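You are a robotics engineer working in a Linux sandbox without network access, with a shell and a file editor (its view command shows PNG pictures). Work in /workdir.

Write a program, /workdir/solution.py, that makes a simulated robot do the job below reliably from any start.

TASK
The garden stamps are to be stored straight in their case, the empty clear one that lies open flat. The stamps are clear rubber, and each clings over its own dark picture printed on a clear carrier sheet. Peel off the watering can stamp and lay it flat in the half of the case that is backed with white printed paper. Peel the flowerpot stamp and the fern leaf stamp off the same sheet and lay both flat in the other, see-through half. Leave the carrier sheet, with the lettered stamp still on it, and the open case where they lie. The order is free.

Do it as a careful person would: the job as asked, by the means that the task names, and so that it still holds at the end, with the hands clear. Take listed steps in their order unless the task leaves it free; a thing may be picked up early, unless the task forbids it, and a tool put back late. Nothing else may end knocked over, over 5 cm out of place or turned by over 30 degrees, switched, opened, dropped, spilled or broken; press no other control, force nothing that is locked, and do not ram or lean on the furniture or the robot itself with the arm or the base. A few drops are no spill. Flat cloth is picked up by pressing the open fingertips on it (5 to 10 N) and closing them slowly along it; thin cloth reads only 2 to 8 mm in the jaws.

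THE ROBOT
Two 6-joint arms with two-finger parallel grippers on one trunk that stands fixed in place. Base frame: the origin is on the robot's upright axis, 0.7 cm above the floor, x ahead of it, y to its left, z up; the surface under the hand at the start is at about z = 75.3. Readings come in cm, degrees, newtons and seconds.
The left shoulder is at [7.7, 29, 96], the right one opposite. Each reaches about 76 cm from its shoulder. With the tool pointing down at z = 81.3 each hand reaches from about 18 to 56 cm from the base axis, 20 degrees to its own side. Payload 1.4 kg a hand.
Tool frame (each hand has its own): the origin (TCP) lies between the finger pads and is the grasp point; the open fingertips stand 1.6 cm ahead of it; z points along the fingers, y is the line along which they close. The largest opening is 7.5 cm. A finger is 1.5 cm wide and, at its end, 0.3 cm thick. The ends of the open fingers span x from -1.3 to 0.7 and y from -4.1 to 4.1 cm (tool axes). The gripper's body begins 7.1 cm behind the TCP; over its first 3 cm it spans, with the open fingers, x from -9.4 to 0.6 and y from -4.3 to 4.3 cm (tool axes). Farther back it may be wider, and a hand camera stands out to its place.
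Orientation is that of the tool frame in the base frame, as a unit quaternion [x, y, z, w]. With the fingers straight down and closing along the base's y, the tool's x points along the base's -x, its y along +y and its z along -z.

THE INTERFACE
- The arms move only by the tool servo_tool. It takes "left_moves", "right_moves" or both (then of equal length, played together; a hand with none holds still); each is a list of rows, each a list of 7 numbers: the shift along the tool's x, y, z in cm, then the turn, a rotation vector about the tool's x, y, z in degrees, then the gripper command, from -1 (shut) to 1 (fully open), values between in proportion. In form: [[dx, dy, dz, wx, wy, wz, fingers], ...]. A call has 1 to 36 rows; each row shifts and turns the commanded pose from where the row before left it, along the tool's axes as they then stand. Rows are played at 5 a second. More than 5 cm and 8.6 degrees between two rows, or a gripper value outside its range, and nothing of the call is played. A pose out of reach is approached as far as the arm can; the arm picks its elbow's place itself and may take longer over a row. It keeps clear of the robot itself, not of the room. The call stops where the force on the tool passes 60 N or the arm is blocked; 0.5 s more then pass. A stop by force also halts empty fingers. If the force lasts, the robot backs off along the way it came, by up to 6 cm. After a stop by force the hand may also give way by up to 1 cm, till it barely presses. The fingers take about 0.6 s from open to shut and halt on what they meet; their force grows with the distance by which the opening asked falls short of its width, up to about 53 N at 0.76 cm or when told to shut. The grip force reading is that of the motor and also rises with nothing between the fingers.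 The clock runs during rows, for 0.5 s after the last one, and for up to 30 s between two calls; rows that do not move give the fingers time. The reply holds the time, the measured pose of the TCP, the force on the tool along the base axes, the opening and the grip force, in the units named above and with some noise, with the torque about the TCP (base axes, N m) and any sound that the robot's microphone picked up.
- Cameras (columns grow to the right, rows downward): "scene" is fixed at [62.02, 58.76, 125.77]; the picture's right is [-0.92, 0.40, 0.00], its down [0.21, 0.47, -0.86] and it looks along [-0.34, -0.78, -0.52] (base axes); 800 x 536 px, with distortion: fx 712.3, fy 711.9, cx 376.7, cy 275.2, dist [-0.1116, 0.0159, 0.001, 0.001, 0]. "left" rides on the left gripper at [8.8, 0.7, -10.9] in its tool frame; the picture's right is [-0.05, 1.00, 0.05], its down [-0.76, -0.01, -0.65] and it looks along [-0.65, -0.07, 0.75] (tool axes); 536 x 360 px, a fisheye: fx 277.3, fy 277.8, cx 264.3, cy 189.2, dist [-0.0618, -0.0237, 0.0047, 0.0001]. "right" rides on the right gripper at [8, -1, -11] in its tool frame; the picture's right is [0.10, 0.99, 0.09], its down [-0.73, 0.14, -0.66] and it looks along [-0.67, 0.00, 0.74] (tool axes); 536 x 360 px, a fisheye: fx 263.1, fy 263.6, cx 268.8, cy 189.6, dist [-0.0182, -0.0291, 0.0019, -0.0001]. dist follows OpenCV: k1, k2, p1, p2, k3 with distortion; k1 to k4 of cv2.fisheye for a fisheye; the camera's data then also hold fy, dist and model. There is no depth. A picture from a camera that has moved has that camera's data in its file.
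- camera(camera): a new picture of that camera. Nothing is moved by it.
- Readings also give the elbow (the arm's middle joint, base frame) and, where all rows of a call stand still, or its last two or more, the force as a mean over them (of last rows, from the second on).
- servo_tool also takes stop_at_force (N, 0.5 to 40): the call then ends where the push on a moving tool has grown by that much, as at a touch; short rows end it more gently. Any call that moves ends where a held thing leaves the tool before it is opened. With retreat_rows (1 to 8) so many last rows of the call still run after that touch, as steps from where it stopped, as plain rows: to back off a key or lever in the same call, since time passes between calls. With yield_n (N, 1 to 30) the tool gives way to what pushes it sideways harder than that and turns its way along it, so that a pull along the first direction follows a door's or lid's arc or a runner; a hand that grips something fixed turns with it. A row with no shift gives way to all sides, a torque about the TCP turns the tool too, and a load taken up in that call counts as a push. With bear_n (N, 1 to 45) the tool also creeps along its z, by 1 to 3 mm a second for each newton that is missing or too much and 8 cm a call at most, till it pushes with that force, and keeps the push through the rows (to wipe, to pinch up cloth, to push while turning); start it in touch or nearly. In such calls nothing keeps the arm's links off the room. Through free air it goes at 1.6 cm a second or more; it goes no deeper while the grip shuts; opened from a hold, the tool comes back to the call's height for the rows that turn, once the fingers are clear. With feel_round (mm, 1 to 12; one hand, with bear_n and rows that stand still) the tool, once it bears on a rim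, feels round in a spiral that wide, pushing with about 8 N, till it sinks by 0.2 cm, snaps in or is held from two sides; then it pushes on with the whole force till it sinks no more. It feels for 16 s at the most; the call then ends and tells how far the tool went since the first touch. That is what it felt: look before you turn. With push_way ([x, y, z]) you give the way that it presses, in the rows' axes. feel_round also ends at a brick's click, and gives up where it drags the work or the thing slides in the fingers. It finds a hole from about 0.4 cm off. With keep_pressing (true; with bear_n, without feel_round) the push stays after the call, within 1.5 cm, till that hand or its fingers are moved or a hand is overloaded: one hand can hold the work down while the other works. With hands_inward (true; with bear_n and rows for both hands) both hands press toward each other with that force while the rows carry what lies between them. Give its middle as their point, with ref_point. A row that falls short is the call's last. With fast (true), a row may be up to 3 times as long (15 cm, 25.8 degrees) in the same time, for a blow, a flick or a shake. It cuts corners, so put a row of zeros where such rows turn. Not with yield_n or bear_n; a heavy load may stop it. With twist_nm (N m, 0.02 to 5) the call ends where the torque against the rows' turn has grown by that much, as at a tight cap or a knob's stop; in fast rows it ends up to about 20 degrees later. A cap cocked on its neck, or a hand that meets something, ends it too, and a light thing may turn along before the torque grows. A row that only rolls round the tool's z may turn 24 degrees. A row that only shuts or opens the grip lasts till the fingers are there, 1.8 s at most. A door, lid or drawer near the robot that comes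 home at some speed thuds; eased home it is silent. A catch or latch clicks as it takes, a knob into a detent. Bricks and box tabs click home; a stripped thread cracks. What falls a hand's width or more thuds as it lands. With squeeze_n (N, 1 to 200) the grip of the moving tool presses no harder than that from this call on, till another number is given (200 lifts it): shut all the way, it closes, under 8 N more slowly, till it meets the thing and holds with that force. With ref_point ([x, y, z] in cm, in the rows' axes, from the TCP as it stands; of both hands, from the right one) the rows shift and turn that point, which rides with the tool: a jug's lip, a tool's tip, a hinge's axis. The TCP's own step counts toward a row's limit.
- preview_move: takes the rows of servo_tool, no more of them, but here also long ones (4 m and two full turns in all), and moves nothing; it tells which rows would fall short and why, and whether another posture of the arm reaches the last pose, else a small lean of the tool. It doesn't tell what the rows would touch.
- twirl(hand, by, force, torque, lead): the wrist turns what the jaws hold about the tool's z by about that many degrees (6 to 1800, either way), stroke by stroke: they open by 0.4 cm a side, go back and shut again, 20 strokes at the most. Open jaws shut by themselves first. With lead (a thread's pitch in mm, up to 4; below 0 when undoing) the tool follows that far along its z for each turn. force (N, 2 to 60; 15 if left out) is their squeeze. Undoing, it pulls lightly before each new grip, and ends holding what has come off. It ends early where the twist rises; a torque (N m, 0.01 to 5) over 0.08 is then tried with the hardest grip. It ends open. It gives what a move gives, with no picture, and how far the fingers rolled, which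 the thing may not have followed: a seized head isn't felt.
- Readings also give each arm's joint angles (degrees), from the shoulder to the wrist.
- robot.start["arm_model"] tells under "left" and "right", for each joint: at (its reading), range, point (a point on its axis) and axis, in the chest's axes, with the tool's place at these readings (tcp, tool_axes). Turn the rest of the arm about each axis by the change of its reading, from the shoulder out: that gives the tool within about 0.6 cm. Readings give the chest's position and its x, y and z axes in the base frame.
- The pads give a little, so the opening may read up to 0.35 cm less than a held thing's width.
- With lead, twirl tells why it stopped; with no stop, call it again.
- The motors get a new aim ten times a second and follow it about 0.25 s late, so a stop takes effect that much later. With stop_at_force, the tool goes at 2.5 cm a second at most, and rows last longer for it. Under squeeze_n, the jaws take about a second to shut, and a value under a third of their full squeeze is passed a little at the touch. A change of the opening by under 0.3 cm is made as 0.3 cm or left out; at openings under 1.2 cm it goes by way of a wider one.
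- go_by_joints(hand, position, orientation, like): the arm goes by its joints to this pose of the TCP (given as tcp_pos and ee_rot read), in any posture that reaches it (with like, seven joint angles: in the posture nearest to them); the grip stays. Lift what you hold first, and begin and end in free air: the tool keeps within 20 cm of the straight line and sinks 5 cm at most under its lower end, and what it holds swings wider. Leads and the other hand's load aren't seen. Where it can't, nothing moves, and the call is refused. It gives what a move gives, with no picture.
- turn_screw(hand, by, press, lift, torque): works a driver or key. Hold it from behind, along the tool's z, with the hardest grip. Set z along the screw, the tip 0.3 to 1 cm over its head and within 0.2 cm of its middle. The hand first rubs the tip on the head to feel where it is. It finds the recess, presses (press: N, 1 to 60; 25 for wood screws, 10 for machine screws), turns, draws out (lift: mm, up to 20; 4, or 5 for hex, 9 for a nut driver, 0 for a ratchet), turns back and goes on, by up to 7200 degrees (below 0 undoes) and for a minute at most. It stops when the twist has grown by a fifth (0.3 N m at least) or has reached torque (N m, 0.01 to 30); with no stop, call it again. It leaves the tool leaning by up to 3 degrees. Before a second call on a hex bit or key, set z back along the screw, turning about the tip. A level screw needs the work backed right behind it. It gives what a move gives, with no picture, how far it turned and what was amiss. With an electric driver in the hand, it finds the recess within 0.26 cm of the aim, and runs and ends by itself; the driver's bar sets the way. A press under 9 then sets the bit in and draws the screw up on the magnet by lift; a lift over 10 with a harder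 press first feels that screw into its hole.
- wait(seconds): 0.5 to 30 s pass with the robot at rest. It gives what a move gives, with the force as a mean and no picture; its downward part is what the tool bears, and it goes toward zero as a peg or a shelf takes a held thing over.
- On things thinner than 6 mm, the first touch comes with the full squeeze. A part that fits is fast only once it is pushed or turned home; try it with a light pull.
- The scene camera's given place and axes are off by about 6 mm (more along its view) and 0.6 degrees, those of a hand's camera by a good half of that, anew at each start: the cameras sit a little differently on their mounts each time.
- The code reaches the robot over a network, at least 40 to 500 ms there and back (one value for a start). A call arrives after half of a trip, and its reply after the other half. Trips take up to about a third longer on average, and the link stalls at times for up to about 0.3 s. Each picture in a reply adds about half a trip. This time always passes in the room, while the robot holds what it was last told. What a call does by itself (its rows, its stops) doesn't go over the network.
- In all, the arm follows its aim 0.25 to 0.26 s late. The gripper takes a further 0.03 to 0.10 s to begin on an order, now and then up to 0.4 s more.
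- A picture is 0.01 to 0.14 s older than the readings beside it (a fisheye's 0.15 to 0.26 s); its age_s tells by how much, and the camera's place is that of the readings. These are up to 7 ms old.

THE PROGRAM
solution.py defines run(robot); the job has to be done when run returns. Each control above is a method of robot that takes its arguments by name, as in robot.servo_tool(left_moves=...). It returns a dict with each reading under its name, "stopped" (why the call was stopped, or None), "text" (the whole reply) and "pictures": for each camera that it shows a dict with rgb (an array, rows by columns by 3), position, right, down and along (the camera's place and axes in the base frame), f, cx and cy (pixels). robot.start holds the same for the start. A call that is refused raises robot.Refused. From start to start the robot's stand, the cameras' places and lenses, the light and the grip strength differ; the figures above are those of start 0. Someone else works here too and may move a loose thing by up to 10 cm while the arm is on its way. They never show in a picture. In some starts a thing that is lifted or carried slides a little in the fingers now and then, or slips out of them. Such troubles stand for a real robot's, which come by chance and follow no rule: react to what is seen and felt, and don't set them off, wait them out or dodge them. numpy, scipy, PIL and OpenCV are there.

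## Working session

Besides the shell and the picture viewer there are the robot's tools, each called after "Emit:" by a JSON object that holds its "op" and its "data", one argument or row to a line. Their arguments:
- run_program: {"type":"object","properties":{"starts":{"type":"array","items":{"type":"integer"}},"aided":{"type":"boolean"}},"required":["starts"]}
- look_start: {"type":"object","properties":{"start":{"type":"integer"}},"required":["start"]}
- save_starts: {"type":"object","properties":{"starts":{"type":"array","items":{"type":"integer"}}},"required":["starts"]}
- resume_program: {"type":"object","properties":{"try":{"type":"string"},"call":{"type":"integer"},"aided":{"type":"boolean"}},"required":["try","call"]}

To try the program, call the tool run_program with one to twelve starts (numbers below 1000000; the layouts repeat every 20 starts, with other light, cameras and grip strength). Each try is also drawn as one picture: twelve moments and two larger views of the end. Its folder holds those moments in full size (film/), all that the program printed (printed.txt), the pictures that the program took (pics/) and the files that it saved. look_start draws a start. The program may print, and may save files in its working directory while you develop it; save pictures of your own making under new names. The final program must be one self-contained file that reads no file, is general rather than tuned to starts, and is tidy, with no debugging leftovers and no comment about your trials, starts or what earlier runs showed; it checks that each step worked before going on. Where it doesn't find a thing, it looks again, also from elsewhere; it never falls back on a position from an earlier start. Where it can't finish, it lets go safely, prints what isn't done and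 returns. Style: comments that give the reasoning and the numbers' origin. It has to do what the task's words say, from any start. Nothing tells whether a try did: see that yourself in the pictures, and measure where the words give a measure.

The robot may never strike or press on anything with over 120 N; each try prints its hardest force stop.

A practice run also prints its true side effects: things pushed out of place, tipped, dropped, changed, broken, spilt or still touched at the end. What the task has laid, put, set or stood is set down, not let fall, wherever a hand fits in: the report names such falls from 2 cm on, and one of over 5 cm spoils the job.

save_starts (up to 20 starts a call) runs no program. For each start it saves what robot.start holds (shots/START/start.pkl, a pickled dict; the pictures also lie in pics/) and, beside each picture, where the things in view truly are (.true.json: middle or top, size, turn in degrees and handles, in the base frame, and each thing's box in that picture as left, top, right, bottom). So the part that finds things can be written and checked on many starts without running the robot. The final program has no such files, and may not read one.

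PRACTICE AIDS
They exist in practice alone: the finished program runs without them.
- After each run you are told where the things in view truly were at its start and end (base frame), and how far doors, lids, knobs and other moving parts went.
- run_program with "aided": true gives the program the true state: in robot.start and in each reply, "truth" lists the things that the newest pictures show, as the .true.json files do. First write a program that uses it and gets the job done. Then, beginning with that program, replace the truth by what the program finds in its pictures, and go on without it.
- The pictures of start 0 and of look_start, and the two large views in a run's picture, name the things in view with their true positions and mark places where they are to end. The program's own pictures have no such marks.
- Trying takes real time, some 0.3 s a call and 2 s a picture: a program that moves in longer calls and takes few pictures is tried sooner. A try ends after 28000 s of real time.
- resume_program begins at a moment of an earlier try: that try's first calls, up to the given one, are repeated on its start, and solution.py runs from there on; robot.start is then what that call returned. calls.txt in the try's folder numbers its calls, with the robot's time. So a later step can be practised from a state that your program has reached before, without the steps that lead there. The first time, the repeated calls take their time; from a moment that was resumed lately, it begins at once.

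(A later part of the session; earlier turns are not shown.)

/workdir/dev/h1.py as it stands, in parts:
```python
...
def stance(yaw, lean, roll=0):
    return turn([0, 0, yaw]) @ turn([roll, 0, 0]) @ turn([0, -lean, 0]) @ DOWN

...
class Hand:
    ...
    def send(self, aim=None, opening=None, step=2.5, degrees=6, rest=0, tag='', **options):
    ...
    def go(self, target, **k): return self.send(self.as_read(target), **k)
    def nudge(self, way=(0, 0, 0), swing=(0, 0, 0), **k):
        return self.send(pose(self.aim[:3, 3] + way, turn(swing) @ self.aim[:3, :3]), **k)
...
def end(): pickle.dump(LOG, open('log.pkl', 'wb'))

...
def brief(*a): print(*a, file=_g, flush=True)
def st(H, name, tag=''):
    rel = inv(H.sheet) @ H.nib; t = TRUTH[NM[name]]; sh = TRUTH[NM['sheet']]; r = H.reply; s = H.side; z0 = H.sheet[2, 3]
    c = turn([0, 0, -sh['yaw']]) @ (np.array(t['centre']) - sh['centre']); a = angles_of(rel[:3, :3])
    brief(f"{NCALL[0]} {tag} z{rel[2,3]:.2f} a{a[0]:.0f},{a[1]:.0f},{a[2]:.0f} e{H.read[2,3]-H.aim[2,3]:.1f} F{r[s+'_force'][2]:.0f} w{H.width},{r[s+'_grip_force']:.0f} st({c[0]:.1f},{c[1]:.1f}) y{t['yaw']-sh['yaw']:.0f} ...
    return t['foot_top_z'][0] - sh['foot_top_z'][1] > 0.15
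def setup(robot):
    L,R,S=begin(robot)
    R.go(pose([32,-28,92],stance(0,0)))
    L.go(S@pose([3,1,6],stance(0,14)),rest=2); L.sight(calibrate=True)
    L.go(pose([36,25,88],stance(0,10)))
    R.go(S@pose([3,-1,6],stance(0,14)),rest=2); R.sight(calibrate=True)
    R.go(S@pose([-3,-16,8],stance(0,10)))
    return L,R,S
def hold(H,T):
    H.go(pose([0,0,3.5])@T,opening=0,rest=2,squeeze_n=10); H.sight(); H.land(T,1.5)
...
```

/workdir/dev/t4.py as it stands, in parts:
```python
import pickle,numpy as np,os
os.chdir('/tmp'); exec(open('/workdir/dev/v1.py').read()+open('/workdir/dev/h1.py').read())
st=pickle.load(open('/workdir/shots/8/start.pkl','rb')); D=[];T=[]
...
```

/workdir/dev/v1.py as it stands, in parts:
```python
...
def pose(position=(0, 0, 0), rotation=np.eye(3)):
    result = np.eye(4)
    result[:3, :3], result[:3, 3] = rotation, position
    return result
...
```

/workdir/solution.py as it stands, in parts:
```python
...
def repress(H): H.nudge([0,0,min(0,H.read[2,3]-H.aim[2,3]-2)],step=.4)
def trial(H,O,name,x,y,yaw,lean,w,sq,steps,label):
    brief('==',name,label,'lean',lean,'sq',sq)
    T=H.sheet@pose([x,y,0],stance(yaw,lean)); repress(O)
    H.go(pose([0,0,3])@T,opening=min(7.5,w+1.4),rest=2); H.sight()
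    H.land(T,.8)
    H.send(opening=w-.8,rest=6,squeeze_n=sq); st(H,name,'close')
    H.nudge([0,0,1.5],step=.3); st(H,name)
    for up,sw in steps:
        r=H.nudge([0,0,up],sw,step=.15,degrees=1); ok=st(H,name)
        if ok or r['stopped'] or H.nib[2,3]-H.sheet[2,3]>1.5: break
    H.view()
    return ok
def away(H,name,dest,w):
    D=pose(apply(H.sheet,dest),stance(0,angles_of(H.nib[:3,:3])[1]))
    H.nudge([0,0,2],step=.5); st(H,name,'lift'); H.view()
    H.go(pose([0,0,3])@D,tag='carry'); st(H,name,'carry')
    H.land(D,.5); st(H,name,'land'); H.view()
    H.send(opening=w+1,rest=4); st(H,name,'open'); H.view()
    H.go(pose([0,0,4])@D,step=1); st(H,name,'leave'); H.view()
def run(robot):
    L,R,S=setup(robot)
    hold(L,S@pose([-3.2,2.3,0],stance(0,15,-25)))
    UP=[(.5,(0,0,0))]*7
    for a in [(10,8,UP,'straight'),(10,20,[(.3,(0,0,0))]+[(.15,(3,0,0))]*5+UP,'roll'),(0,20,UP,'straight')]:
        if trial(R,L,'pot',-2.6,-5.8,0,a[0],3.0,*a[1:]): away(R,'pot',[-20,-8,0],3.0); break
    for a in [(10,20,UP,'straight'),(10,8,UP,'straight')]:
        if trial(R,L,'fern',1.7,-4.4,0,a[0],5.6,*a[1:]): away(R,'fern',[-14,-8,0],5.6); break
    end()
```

Emit:
{"op": "run_program", "data": {
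  "starts": [8],
  "aided": true
}}

```text
start 8: the program ran to its end; ended at 146 s after 95 calls; force stops 0; side effects: sheet garden is still touched; picture: runs/007_start8/film.png
truly, at the start (base frame, cm): watering can stamp middle [44.1, 6.1, 75.8], turned 1.0 degrees; garden stamp case cover tray top [26.4, 7.8, 75.8], turned -89.0 degrees; flowerpot stamp middle [42.4, -4.7, 75.8], turned 1.0 degrees; garden stamp case base tray top [26.6, -7.1, 75.8], turned -89.0 degrees; fern stamp middle [46.6, -3.3, 75.8], turned 1.0 degrees; garden stamp case lid middle [26.4, 8.4, 75.7], turned to 90.0 degrees (shut 0.0, open 90.0); garden stamp case sleeve middle [26.4, 7.9, 75.5], turned to -0.0 degrees (shut 0.0, open 5.0); garden stamp case middle [26.6, -7.3, 75.8], turned -89.0 degrees; garden stamp case spine middle [26.5, 0.4, 75.6], turned to 90.0 degrees (shut 0.0, open 90.0); thank-you stamp middle [44.5, 1.7, 75.8], turned 1.0 degrees; watering can stamp sheet middle [44.5, 1.1, 75.7], turned 1.0 degrees; tea stamp case spine middle [62.6, -24.7, 76.8], turned to -0.0 degrees (shut 0.0, open 90.0); tea stamp case sleeve middle [62.7, -31.4, 77.5], turned to -0.0 degrees (shut 0.0, open 5.0); tea stamp case lid middle [62.7, -31.8, 77.3], turned to -0.0 degrees (shut 0.0, open 90.0); cardstock sheet middle [49.1, 26.2, 75.5], its own corners [[40.3, 32.9, 75.5], [39.8, 20.2, 75.5], [57.9, 19.5, 75.5], [58.4, 32.1, 75.5]], 100% lying open; tea stamp case middle [62.7, -31.5, 76.4], turned -89.0 degrees
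truly, at the end (base frame, cm): watering can stamp middle [44.6, 5.1, 75.9], turned 2.0 degrees; garden stamp case cover tray top [26.8, 8.7, 75.8], turned -91.0 degrees; flowerpot stamp middle [43.0, -5.7, 75.9], turned 2.0 degrees; garden stamp case base tray top [26.4, -6.2, 75.8], turned -91.0 degrees; fern stamp middle [31.4, -8.0, 75.9], turned 1.0 degrees; thank-you stamp middle [45.0, 0.7, 75.9], turned 2.0 degrees; watering can stamp sheet middle [45.0, 0.1, 75.7], turned 2.0 degrees; garden stamp case middle [26.4, -6.4, 75.8], turned -91.0 degrees; garden stamp case spine middle [26.6, 1.3, 75.6], turned to 90.0 degrees (shut 0.0, open 90.0); garden stamp case sleeve middle [26.8, 8.8, 75.5], turned to -0.0 degrees (shut 0.0, open 5.0); garden stamp case lid middle [26.8, 9.3, 75.7], turned to 90.0 degrees (shut 0.0, open 90.0); desk mat middle [62.3, 0.7, 75.6], turned -88.0 degrees; cardstock sheet middle [49.1, 26.2, 75.5], its own corners [[40.3, 32.9, 75.5], [39.8, 20.2, 75.5], [57.9, 19.5, 75.5], [58.4, 32.1, 75.5]], 100% lying open; moth stamp middle [67.8, -5.5, 75.8], turned -90.0 degrees; best-wishes stamp middle [72.4, -5.5, 75.8], turned -90.0 degrees; daisy stamp sheet middle [72.6, -5.5, 75.7], turned -90.0 degrees
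truly, parts that move: garden stamp case lid turns from 0 (shut) to 90 (open) degrees: 90 at the start, 90 to 90 on the way, 90 at the end; garden stamp case sleeve turns from 0 (shut) to 5 (open) degrees: -0 at the start, -0 to -0 on the way, -0 at the end; garden stamp case spine turns from 0 (shut) to 90 (open) degrees: 90 at the start, 90 to 90 on the way, 90 at the end; tea stamp case spine turns from 0 (shut) to 90 (open) degrees: -0 at the start, -0 to -0 on the way, -0 at the end; tea stamp case sleeve turns from 0 (shut) to 5 (open) degrees: -0 at the start, -0 to -0 on the way, -0 at the end; tea stamp case lid turns from 0 (shut) to 90 (open) degrees: -0 at the start, -0 to -0 on the way, -0 at the end
```

```bash
cd /workdir; D=$(ls -d runs/* | tail -1); cat $D/brief.txt
```

```text
== pot straight lean 10 sq 8
26 close z-0.16 a-0,11,-0 e1.3 F5 w3.02,11 st(-2.2,-5.9) y0 t0 0.0-0.3 sh0.0 
27  z-0.00 a-0,11,-0 e-0.0 F0 w3.02,11 st(-2.2,-5.9) y0 t0 0.0-0.3 sh0.0 
28  z0.01 a-0,11,-0 e-0.5 F-2 w3.02,11 st(-2.2,-5.9) y0 t0 0.0-0.3 sh0.0 
29  z0.05 a-0,10,-0 e-1.0 F-4 w3.02,11 st(-2.2,-5.9) y0 t0 0.0-0.3 sh0.0 
30  z0.09 a-0,10,-0 e-1.4 F-5 w3.02,11 st(-2.3,-5.8) y0 t0 0.0-0.4 sh0.0 
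31  z1.10 a-0,9,-1 e0.0 F1 w2.23,0 st(-2.2,-5.9) y0 t0 0.0-0.3 sh0.0 STOP
== pot roll lean 10 sq 20
43 close z-0.23 a0,10,0 e1.3 F6 w3.02,16 st(-2.2,-5.8) y0 t0 0.0-0.3 sh0.0 
44  z-0.08 a0,10,0 e-0.1 F-0 w3.02,16 st(-2.2,-5.9) y0 t0 0.0-0.3 sh0.0 
45  z-0.03 a-0,10,0 e-0.3 F-2 w3.02,16 st(-2.2,-5.9) y0 t0 0.0-0.3 sh0.0 
46  z0.04 a-0,10,2 e-0.4 F-1 w3.02,16 st(-2.2,-5.9) y0 t0 0.0-0.4 sh0.0 
47  z0.17 a-0,9,5 e0.0 F1 w2.21,4 st(-2.2,-5.9) y0 t0 0.0-0.3 sh0.0 STOP
== pot straight lean 0 sq 20
59 close z-0.20 a0,0,0 e1.4 F5 w3.02,16 st(-2.2,-5.9) y0 t0 0.0-0.3 sh0.0 
60  z-0.06 a0,0,0 e0.1 F0 w3.02,16 st(-2.2,-5.9) y0 t0 0.0-0.3 sh0.0 
61  z-0.03 a0,0,0 e-0.4 F-1 w3.02,15 st(-2.2,-5.9) y0 t0 0.0-0.3 sh0.0 
62  z0.02 a0,-0,0 e-0.8 F-2 w3.02,16 st(-2.2,-5.9) y0 t0 0.0-0.3 sh0.0 
63  z0.09 a1,0,-0 e-1.3 F-6 w3.02,16 st(-2.2,-5.9) y0 t0 0.0-0.4 sh0.0 
64  z0.16 a1,0,-1 e-1.7 F-5 w3.02,16 st(-2.2,-5.9) y0 t0 0.0-0.4 sh0.0 
65  z0.95 a0,-1,-1 e0.0 F0 w2.11,0 st(-2.2,-5.8) y0 t0 0.0-0.3 sh0.0 STOP
== fern straight lean 10 sq 20
76 close z-0.04 a0,11,1 e1.3 F3 w4.72,0 st(2.2,-4.0) y1 t1 0.1-1.6 sh0.0 
77  z0.11 a0,11,1 e-0.1 F-0 w4.73,1 st(2.1,-4.1) y1 t1 0.1-1.6 sh0.0 
78  z0.13 a0,10,0 e-0.5 F-3 w4.73,1 st(2.0,-4.2) y1 t1 0.1-1.6 sh0.0 
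79  z0.25 a0,9,-1 e-0.9 F-3 w4.73,0 st(1.2,-4.5) y1 t2 0.2-1.8 sh0.0 
81 lift z2.28 a0,9,-1 e-0.9 F-3 w4.73,1 st(1.0,-4.6) y1 t2 2.2-3.8 sh0.0 
83 carry z2.74 a-0,8,-0 e-0.3 F-2 w4.73,1 st(-13.8,-8.0) y0 t3 2.8-4.4 sh0.0 
90 land z-0.11 a-1,9,0 e1.2 F7 w4.7,0 st(-13.8,-7.8) y-1 t2 0.1-1.7 sh0.0 
92 open z-0.09 a-1,9,-0 e1.2 F7 w6.59,0 st(-13.9,-7.5) y-1 t0 0.1-0.3 sh0.0 
94 leave z3.57 a-1,8,-0 e-0.4 F-2 w6.62,0 st(-13.9,-7.6) y-1 t0 0.1-0.3 sh0.0 
```

```bash
cd /workdir
python3 - <<'E'
s=open('solution.py').read()
a=s.index('def trial(');b=s.index('def run(')
open('dev/h1.py','a').write(s[a:b].replace("H.send(opening=w-.8,rest=6,squeeze_n=sq); st(H,name,'close')","H.send(opening=w-.8,rest=10,squeeze_n=sq); st(H,name,'close')\n    for up,sw in pre: H.nudge([0,0,up],sw,step=.15,degrees=1); st(H,name,'pre')").replace("steps,label)","steps,label,pre=())").replace("for up,sw in steps:\n        r=H.nudge([0,0,up],sw,step=.15,degrees=1)","for up,sw in steps:\n        r=H.nudge([0,0,up],sw,step=.15,degrees=1,rest=20 if 'slow' in label else 0)"))
E
cat dev/v1.py dev/h1.py > solution.py; cat >> solution.py <<'E'
def run(robot):
    L,R,S=setup(robot)
    T=S@pose([-3.2,2.3,0],stance(0,15,-25)); hold(L,T)
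    UP=[(.5,(0,0,0))]*7; SL=[(.9,(0,0,0))]+[(.3,(0,0,0))]*7
    A=[(10,200,SL,'slow'),(10,200,UP,'twist',[(0,(0,0,6))]*2+[(0,(0,0,-12))]*2+[(0,(0,0,12))])]
    for a in A:
        if trial(R,L,'pot',-2.6,-5.8,0,a[0],3.0,*a[1:]): away(R,'pot',[-20,-8,0],3.0); break
    L.go(pose([0,0,4])@T,step=1); L.go(S@pose([-3,16,8],stance(0,10)),opening=5,squeeze_n=200)
    hold(R,S@pose([-2.3,-2.5,0],stance(0,15,25)))
    for a in A[::-1]:
        if trial(L,R,'can',-1.3,5,0,a[0],3.3,*a[1:]): away(L,'can',[-18,6.5,0],3.3); break
    end()
E
```

```text
(no output)
```

Emit:
{"op": "run_program", "data": {
  "starts": [8],
  "aided": true
}}

```text
start 8: the program ran to its end; ended at 195 s after 112 calls; force stops 0; side effects: sheet garden is still touched; picture: runs/008_start8/film.png
truly, at the start (base frame, cm): watering can stamp middle [44.1, 6.1, 75.8], turned 1.0 degrees; garden stamp case cover tray top [26.4, 7.8, 75.8], turned -89.0 degrees; flowerpot stamp middle [42.4, -4.7, 75.8], turned 1.0 degrees; garden stamp case base tray top [26.6, -7.1, 75.8], turned -89.0 degrees; fern stamp middle [46.6, -3.3, 75.8], turned 1.0 degrees; garden stamp case lid middle [26.4, 8.4, 75.7], turned to 90.0 degrees (shut 0.0, open 90.0); garden stamp case sleeve middle [26.4, 7.9, 75.5], turned to -0.0 degrees (shut 0.0, open 5.0); garden stamp case middle [26.6, -7.3, 75.8], turned -89.0 degrees; garden stamp case spine middle [26.5, 0.4, 75.6], turned to 90.0 degrees (shut 0.0, open 90.0); thank-you stamp middle [44.5, 1.7, 75.8], turned 1.0 degrees; watering can stamp sheet middle [44.5, 1.1, 75.7], turned 1.0 degrees; tea stamp case spine middle [62.6, -24.7, 76.8], turned to -0.0 degrees (shut 0.0, open 90.0); tea stamp case sleeve middle [62.7, -31.4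, 77.5], turned to -0.0 degrees (shut 0.0, open 5.0); tea stamp case lid middle [62.7, -31.8, 77.3], turned to -0.0 degrees (shut 0.0, open 90.0); cardstock sheet middle [49.1, 26.2, 75.5], its own corners [[40.3, 32.9, 75.5], [39.8, 20.2, 75.5], [57.9, 19.5, 75.5], [58.4, 32.1, 75.5]], 100% lying open; tea stamp case middle [62.7, -31.5, 76.4], turned -89.0 degrees
truly, at the end (base frame, cm): watering can stamp middle [27.7, 6.7, 75.9], turned -2.0 degrees; garden stamp case cover tray top [26.0, 8.1, 75.8], turned -88.0 degrees; flowerpot stamp middle [25.7, -8.7, 75.9], turned 0.0 degrees; garden stamp case base tray top [26.6, -6.8, 75.8], turned -88.0 degrees; fern stamp middle [47.2, -3.8, 75.9], turned 2.0 degrees; watering can stamp sheet middle [45.0, 0.5, 75.7], turned 2.0 degrees; thank-you stamp middle [45.0, 1.1, 75.9], turned 2.0 degrees; garden stamp case lid middle [26.0, 8.7, 75.7], turned to 90.0 degrees (shut 0.0, open 90.0); garden stamp case sleeve middle [26.0, 8.2, 75.5], turned to -0.0 degrees (shut 0.0, open 5.0); garden stamp case spine middle [26.3, 0.7, 75.6], turned to 90.0 degrees (shut 0.0, open 90.0); garden stamp case middle [26.6, -6.9, 75.8], turned -88.0 degrees; desk mat middle [62.3, 1.0, 75.6], turned -88.0 degrees; moth stamp middle [67.8, -5.1, 75.8], turned -90.0 degrees; tea stamp case spine middle [62.6, -24.7, 76.8], turned to -0.0 degrees (shut 0.0, open 90.0); cardstock sheet middle [49.1, 26.2, 75.5], its own corners [[40.3, 32.9, 75.5], [39.8, 20.2, 75.5], [57.9, 19.5, 75.5], [58.4, 32.1, 75.5]], 100% lying open; best-wishes stamp middle [72.5, -5.1, 75.8], turned -90.0 degrees
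truly, parts that move: garden stamp case lid turns from 0 (shut) to 90 (open) degrees: 90 at the start, 90 to 90 on the way, 90 at the end; garden stamp case sleeve turns from 0 (shut) to 5 (open) degrees: -0 at the start, -0 to -0 on the way, -0 at the end; garden stamp case spine turns from 0 (shut) to 90 (open) degrees: 90 at the start, 90 to 90 on the way, 90 at the end; tea stamp case spine turns from 0 (shut) to 90 (open) degrees: -0 at the start, -0 to -0 on the way, -0 at the end; tea stamp case sleeve turns from 0 (shut) to 5 (open) degrees: -0 at the start, -0 to -0 on the way, -0 at the end; tea stamp case lid turns from 0 (shut) to 90 (open) degrees: -0 at the start, -0 to -0 on the way, -0 at the end; butterfly stamp case spine turns from 0 (shut) to 90 (open) degrees: 0 at the start, 0 to 0 on the way, 0 at the end; snowflake stamp case spine turns from 0 (shut) to 90 (open) degrees: 0 at the start, 0 to 0 on the way, 0 at the end
```

```bash
cd /workdir; D=$(ls -d runs/* | tail -1); cat $D/brief.txt
```

```text
== pot slow lean 10 sq 200
27 close z-0.19 a-0,10,-0 e1.5 F5 w3.0,44 st(-2.2,-5.8) y0 t0 0.0-0.3 sh0.0 
28  z-0.07 a-0,10,-0 e0.2 F0 w3.0,43 st(-2.2,-5.9) y0 t0 0.0-0.3 sh0.0 
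29  z0.01 a0,10,-0 e-0.7 F-3 w3.0,43 st(-2.2,-5.9) y0 t0 0.0-0.3 sh0.0 
30  z0.04 a0,10,-0 e-0.9 F-4 w3.0,44 st(-2.2,-5.8) y0 t0 0.0-0.3 sh0.0 
31  z0.06 a0,10,-0 e-1.2 F-5 w3.0,42 st(-2.2,-5.9) y0 t0 0.0-0.3 sh0.0 
32  z0.10 a-0,10,-1 e-1.5 F-6 w3.0,43 st(-2.2,-5.8) y0 t0 0.0-0.4 sh0.0 
33  z0.76 a-0,9,-2 e0.0 F0 w2.18,0 st(-2.2,-5.9) y0 t0 0.0-0.3 sh0.0 STOP
== pot twist lean 10 sq 200
46 close z-0.18 a0,10,0 e1.3 F5 w3.01,44 st(-2.2,-5.9) y0 t0 0.0-0.3 sh0.0 
47 pre z-0.18 a1,10,0 e1.3 F5 w3.01,44 st(-2.2,-5.9) y0 t0 0.0-0.3 sh0.0 
48 pre z-0.19 a11,10,-0 e1.3 F3 w2.24,3 st(-2.3,-5.9) y8 t9 0.1-1.3 sh0.0 
49 pre z-0.21 a1,10,-0 e1.3 F7 w2.23,3 st(-2.4,-6.0) y-2 t9 0.0-1.3 sh0.0 
50 pre z-0.20 a-11,9,-0 e1.3 F7 w2.23,3 st(-2.5,-6.1) y-13 t10 0.1-1.4 sh0.0 
51 pre z-0.18 a-1,10,-0 e1.3 F5 w2.24,3 st(-2.4,-6.0) y-3 t9 0.1-1.4 sh0.0 
52  z-0.07 a-1,10,-0 e-0.1 F0 w2.24,3 st(-2.4,-6.0) y-3 t9 0.1-1.4 sh0.0 
53  z-0.01 a-0,9,-0 e-0.5 F-2 w2.25,4 st(-2.6,-6.2) y-3 t10 0.1-1.4 sh0.0 
54  z0.13 a-0,9,-1 e-0.8 F-3 w2.25,4 st(-2.8,-6.2) y-3 t10 0.2-1.5 sh0.0 
56 lift z2.16 a-0,9,-1 e-0.8 F-3 w2.25,4 st(-2.9,-6.2) y-3 t10 2.2-3.5 sh0.0 
58 carry z2.80 a-1,8,-1 e-0.2 F-1 w2.25,4 st(-19.5,-8.0) y-3 t11 2.9-4.2 sh0.0 
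64 land z-0.04 a-1,9,-1 e0.9 F3 w2.24,3 st(-19.5,-8.1) y-3 t11 0.1-1.5 sh0.0 
66 open z-0.01 a-1,9,-1 e0.9 F4 w4.05,0 st(-19.5,-7.8) y-2 t2 0.1-0.4 sh0.0 
68 leave z3.90 a-1,8,-1 e-0.1 F-2 w4.05,0 st(-19.5,-7.8) y-2 t2 0.1-0.4 sh0.0 
== can twist lean 10 sq 200
89 close z0.09 a0,10,0 e1.2 F4 w3.35,45 st(-0.2,5.0) y0 t0 0.0-0.3 sh0.0 
90 pre z0.07 a1,10,0 e1.2 F5 w3.35,46 st(-0.2,5.0) y0 t0 0.0-0.3 sh0.0 
91 pre z0.06 a11,10,-0 e1.2 F5 w2.53,3 st(-0.2,5.1) y6 t7 0.0-1.6 sh0.0 
92 pre z0.04 a0,10,-0 e1.2 F6 w2.53,3 st(-0.4,4.9) y-4 t7 0.0-1.7 sh0.1 
93 pre z0.08 a-12,10,-0 e1.2 F5 w2.53,3 st(-0.1,4.5) y-17 t7 0.0-1.7 sh0.1 
94 pre z0.08 a-1,9,0 e1.2 F4 w2.53,2 st(-0.5,4.9) y-6 t7 0.0-1.7 sh0.1 
95  z0.15 a-1,9,0 e-0.2 F0 w2.53,3 st(-0.5,4.9) y-5 t7 0.0-1.7 sh0.1 
96  z0.19 a-0,9,0 e-0.7 F-1 w2.53,3 st(-0.7,5.0) y-5 t7 0.0-1.7 sh0.1 
97  z0.45 a-0,9,0 e-0.9 F-1 w2.53,3 st(-0.8,5.0) y-5 t7 0.3-2.0 sh0.1 
99 lift z2.31 a-0,9,0 e-1.0 F-3 w2.53,3 st(-1.0,5.1) y-5 t7 2.1-3.8 sh0.1 
101 carry z2.60 a-1,9,1 e-0.4 F-1 w2.53,3 st(-16.8,6.8) y-6 t6 2.4-4.1 sh0.1 
107 land z0.12 a-1,9,0 e0.8 F9 w2.53,3 st(-17.0,6.9) y-5 t7 0.0-1.7 sh0.1 
109 open z0.25 a-1,9,1 e0.9 F2 w4.34,0 st(-17.1,6.8) y-4 t0 0.1-0.4 sh0.1 
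111 leave z3.33 a-1,9,1 e-0.7 F-2 w4.34,0 st(-17.1,6.8) y-4 t0 0.1-0.4 sh0.1 
```

```bash
cd /workdir && ls dev runs && cat dev/v1.py
```

```text
dev:
base.py
cams.py
fing.py
fx.pkl
geo.py
h1.py
kin.py
lay.py
m.png
m2.png
mont.py
ref0.npy
ref1.npy
ref2.npy
t1.pkl
t1.py
t2.py
t3.py
t4.py
tpl0.py
tpl1.py
tpl2.py
v1.py

runs:
002_start8
003_start8
004_start11
004_start15
004_start19
004_start25
004_start28
004_start5
005_start8
006_start8
007_start8
008_start8
import cv2
import numpy as np
from scipy.optimize import least_squares
from scipy.spatial.transform import Rotation

def turn(vector):
    return Rotation.from_rotvec(vector, degrees=True).as_matrix()
def turn_vector(matrix):
    return Rotation.from_matrix(matrix).as_rotvec(degrees=True)
def pose(position=(0, 0, 0), rotation=np.eye(3)):
    result = np.eye(4)
    result[:3, :3], result[:3, 3] = rotation, position
    return result
def apply(frame, points):
    return np.asarray(points) @ frame[:3, :3].T + frame[:3, 3]
inv = np.linalg.inv
def blur(image, sigma):
    return cv2.GaussianBlur(np.float32(image), (0, 0), sigma)
def grid(half_x, half_y, step):
    nx, ny = round(half_x / step), round(half_y / step)
    x, y = np.mgrid[-nx:nx + 1, -ny:ny + 1] * step
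    return np.dstack([x, y, 0 * x])

def box(x, y, half_x, half_y):
    return np.maximum(abs(x) - half_x, abs(y) - half_y)
def oval(x, y, long, short, degrees):
    c, s = np.cos(np.radians(degrees)), np.sin(np.radians(degrees))
    return (np.hypot((x * c + y * s) / long, (y * c - x * s) / short) - 1) * short
def stroke(x, y, x0, y0, x1, y1, radius):
    dx, dy = x1 - x0, y1 - y0
    t = np.clip(((x - x0) * dx + (y - y0) * dy) / (dx * dx + dy * dy), 0, 1)
    return np.hypot(x - x0 - t * dx, y - y0 - t * dy) - radius
def pot_print(x, y):
    return np.minimum(box(x, y + 0.32, 1.12 + 0.17 * y, 1.03), box(x, y - 1.09, 1.44, 0.29))
def fern_print(x, y):
    leaves = [oval(abs(x) - 0.49, y + 1.83 - 0.7 * i, 0.525, 0.245, 35) for i in range(6)]
    return np.min(leaves + [oval(x, y - 2.1, 0.53, 0.25, 90)], axis=0)
def can_print(x, y):
    heart = oval(abs(x) - 0.12, y - 0.03, 0.58, 0.36, 44)
    body = np.max([box(x, y, 1.44, 1.53), 0.04 - abs(y + 1.06), 0.04 - abs(y - 0.99), -heart], axis=0)
    handle = np.maximum(abs(np.hypot(x + 1.4, y - 0.1) - 0.885) - 0.107, x + 1.44)
    spout = stroke(x, y, 1.18, -0.92, 3.25, 1.36, 0.19)
    return np.min([body, handle, spout, oval(x - 3.25, y - 1.36, 0.52, 0.22, -41)], axis=0)
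PRINTS = {'pot': (pot_print, (-2.2, -5.83)), 'fern': (fern_print, (2.05, -4.43)), 'can': (can_print, (-0.9, 5.0))}
STEP = 0.025
def sheet_layers():
    g = grid(6.5, 10.5, STEP); x, y = g[..., 0], g[..., 1]
    shapes = [f(x - c[0], y - c[1]) for f, c in PRINTS.values()]
    edge = abs(box(x, y, 4.6, 8.8))
    shade = sum(-0.85 * (d < 0) for d in shapes) + 0.25 * (edge < 0.05)
    zone = np.zeros(x.shape, np.uint8)
    zone[edge < 0.3] = 4
    for i, d in enumerate(shapes):
        zone[cv2.dilate(np.uint8(d < 0), np.ones((49, 49))) > 0] = i + 1
    known = (box(x, y, 4.9, 9.1) < 0) & (box(x, y - 0.6, 3.1, 1.1) > 0)
    return blur(shade, 1.5), zone, np.uint8(known)
SHADE, ZONE, KNOWN = sheet_layers()

NIB = np.array([0.6, 0.0, 1.6])
class View:
    ray_cache = {}
    def __init__(self, picture):
        self.picture = picture
        self.rgb = np.float32(picture['rgb'])
        self.grey = self.rgb.mean(axis=2)
        axes = np.array([picture['right'], picture['down'], picture['along']]).T
        self.pose = pose(picture['position'], Rotation.from_matrix(axes).as_matrix())
        self.fisheye = picture['model'] == 'fisheye'
        self.dist = np.float64(picture['dist'])
        self.focal = np.array([picture['f'], picture['fy']]); self.centre = np.array([picture['cx'], picture['cy']])
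        key = (*self.focal, *self.centre)
        if key not in View.ray_cache:
            rows, cols = self.grey.shape
            uv = (np.dstack(np.meshgrid(np.arange(cols), np.arange(rows))) - self.centre) / self.focal
            undo = cv2.fisheye.undistortPoints if self.fisheye else cv2.undistortPoints
            flat = undo(uv.reshape(-1, 1, 2), np.eye(3), self.dist).reshape(rows, cols, 2)
            View.ray_cache[key] = np.float32(np.dstack([flat, np.ones((rows, cols))]))
        self.rays = View.ray_cache[key]
        self.free = np.ones(self.grey.shape, np.uint8)
        if self.fisheye:
            rows, cols = self.grey.shape
            self.free = cv2.circle(0 * self.free, tuple(int(c) for c in self.centre), cols // 2 - 15, 1, -1)
    def pixels(self, points, camera):
        x, y, z = np.moveaxis(apply(inv(camera), points), -1, 0)
        k = self.dist
        r = np.hypot(x, y) + 1e-9
        angle = np.arctan2(r, z)
        if self.fisheye:
            a = np.minimum(angle, 1.3)
            s = a * np.polyval([*k[::-1], 1], a * a) / r
            u, v = x * s, y * s
        else:
            s = np.tan(np.minimum(angle, 0.9)) / r
            x, y = x * s, y * s
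            r2 = x * x + y * y
            s = np.polyval([k[4], k[1], k[0], 1], r2)
            u = x * s + 2 * k[2] * x * y + k[3] * (r2 + 2 * x * x)
            v = y * s + 2 * k[3] * x * y + k[2] * (r2 + 2 * y * y)
        return np.stack([u, v], axis=-1) * self.focal + self.centre
    def sample(self, image, points, camera):
        return cv2.remap(image, np.float32(self.pixels(points, camera)), None, cv2.INTER_LINEAR)
    def hide(self, corners, camera):
        corners = np.asarray(corners, float)
        pts = (corners[:, None] + corners[None]).reshape(-1, 3) / 2
        cv2.fillConvexPoly(self.free, cv2.convexHull(np.int32(self.pixels(pts, camera))), 0)

def finger_blocks(width, margin):
    # sections: z, x near, x far, thickness  (from the nib)
    S = [(margin, 0, -1.2, 0.25), (-2.4, 0, -2.6, 0.6), (-6.5, 0, -6.5, 2.4), (-8.7, 0, -10, 2.4)]
    for side in (1, -1):
        for pair in zip(S, S[1:]):
            yield [(x, side * (width / 2 + y), z) for z, a, b, t in pair for x in (a + margin, b - margin) for y in (-margin, t + margin)]
    yield [(x, y, z) for x in (0.3, -10.5) for y in (-5, 5) for z in (-8, -12)]

def fit_sheet(view, camera, scales=(6, 3, 1.2), lean_weight=0.0):
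    """camera: pose in sheet frame"""
    log = np.log(view.grey + 4)
    start = camera
    for sigma in scales:
        outline = view.pixels(grid(5.5, 9.9, 1.1).reshape(-1, 3), camera)
        (u0, v0), (u1, v1) = np.maximum(outline.min(axis=0), 0).astype(int), np.maximum(outline.max(axis=0), 0).astype(int)
        window = np.s_[v0:v1, u0:u1]
        if min(log[window].shape) < 12: return camera, 0.0, None
        for it in range(8):
            rays = view.rays[window] @ np.float32(camera[:3, :3].T)
            hits = np.float32(camera[:3, 3]) + rays * np.float32(camera[2, 3] / np.maximum(-rays[..., 2:], 0.02))
            at = hits[..., 1::-1] / np.float32(STEP) + np.float32(SHADE.shape[::-1]) // 2
            valid = cv2.remap(KNOWN, at, None, cv2.INTER_NEAREST) * view.free[window]
            zone = cv2.remap(ZONE, at, None, cv2.INTER_NEAREST) * valid
            near, wide = blur(valid, sigma) + 1e-4, blur(valid, 3 * sigma) + 1e-4
            def band(image): return blur(image * valid, sigma) / near - blur(image * valid, 3 * sigma) / wide
            model = band(blur(cv2.remap(SHADE, at, None, cv2.INTER_LINEAR), 0.7))
            use = (zone > 0) & ((zone < 4) | (sigma < 2))
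            if use.sum() < 300: return camera, 0.0, None
            seen, drawn, z, P = band(log[window])[use], model[use], zone[use], np.float64(hits[use])
            gain = np.clip(np.bincount(z, seen * drawn) / (np.bincount(z, drawn * drawn) + 1e-6), 0.3, 2)[z]
            slope = np.stack(np.gradient(model)[::-1], axis=-1)[use] * gain[:, None]
            here = view.pixels(P, camera)
            J = np.stack([((here - view.pixels(P, pose(d[:3], turn(d[3:])) @ camera)) * slope).sum(axis=1) / 0.01 for d in 0.01 * np.eye(6)], axis=1)
            r = seen - gain * drawn
            w = 1 / (1 + (r / (0.04 if sigma < 2 else 0.1)) ** 2) / (4 * np.pi * sigma ** 2 * max(np.mean(r * r), 0.02 ** 2))
            prior = np.diag([0.1, 0.1, 0.1, lean_weight + 0.05, lean_weight + 0.05, 0.01])
            off = camera @ inv(start)
            H = J.T @ (J * w[:, None]) + prior
            d = np.linalg.solve(H, J.T @ (w * r) - prior @ np.r_[off[:3, 3], turn_vector(off[:3, :3])])
            camera = pose(d[:3], turn(d[3:])) @ camera
            if abs(d * [5, 5, 5, 1, 1, 1]).max() < 0.02 * sigma ** 2: break
    k = z < 4
    match = float(seen[k] @ (gain * drawn)[k] / (np.linalg.norm(seen[k]) * np.linalg.norm((gain * drawn)[k]) + 1e-9))
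    return camera, match, np.linalg.inv(H)

def search_sheet(view, camera, reach, yaws, scales=(1,)):
    """camera: pose in a level frame on the desk. returns candidates (score, camera in sheet frame)"""
    step = 0.25; found = []
    g = grid(reach + 8, reach + 8, step); t = grid(8.5, 8.5, step)
    soft = blur(SHADE, 10)
    for scale in scales:
        cam = camera.copy(); cam[2, 3] *= scale
        top = np.log(view.sample(blur(view.grey, 1), g, cam) + 4)
        valid = view.sample(np.float32(view.free), g, cam) > 0.99
        dark = top - cv2.morphologyEx(top, cv2.MORPH_CLOSE, np.ones((15, 15)))
        dark = blur(np.maximum(dark, -0.9) * valid, 1)
        for yaw in yaws:
            p = t @ turn([0, 0, yaw])
            at = np.float32(p[..., 1::-1] / STEP + np.array(SHADE.shape[::-1]) // 2)
            m = np.float32(box(p[..., 0], p[..., 1], 4.4, 8.2) < 0) * cv2.remap(KNOWN, at, None, cv2.INTER_NEAREST)
            T = cv2.remap(soft, at, None, cv2.INTER_LINEAR); T = (T - (T * m).sum() / m.sum()) * m
            s1, s2 = cv2.filter2D(dark, -1, m), cv2.filter2D(dark * dark, -1, m)
            score = cv2.filter2D(dark, -1, T) / np.sqrt((s2 - s1 * s1 / m.sum() + 0.003 * m.sum()) * (T * T).sum())
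            i = np.unravel_index(score.argmax(), score.shape)
            found.append((float(score[i]), inv(pose(g[i], turn([0, 0, yaw]))) @ cam))
    return sorted(found, key=lambda f: -f[0])
```

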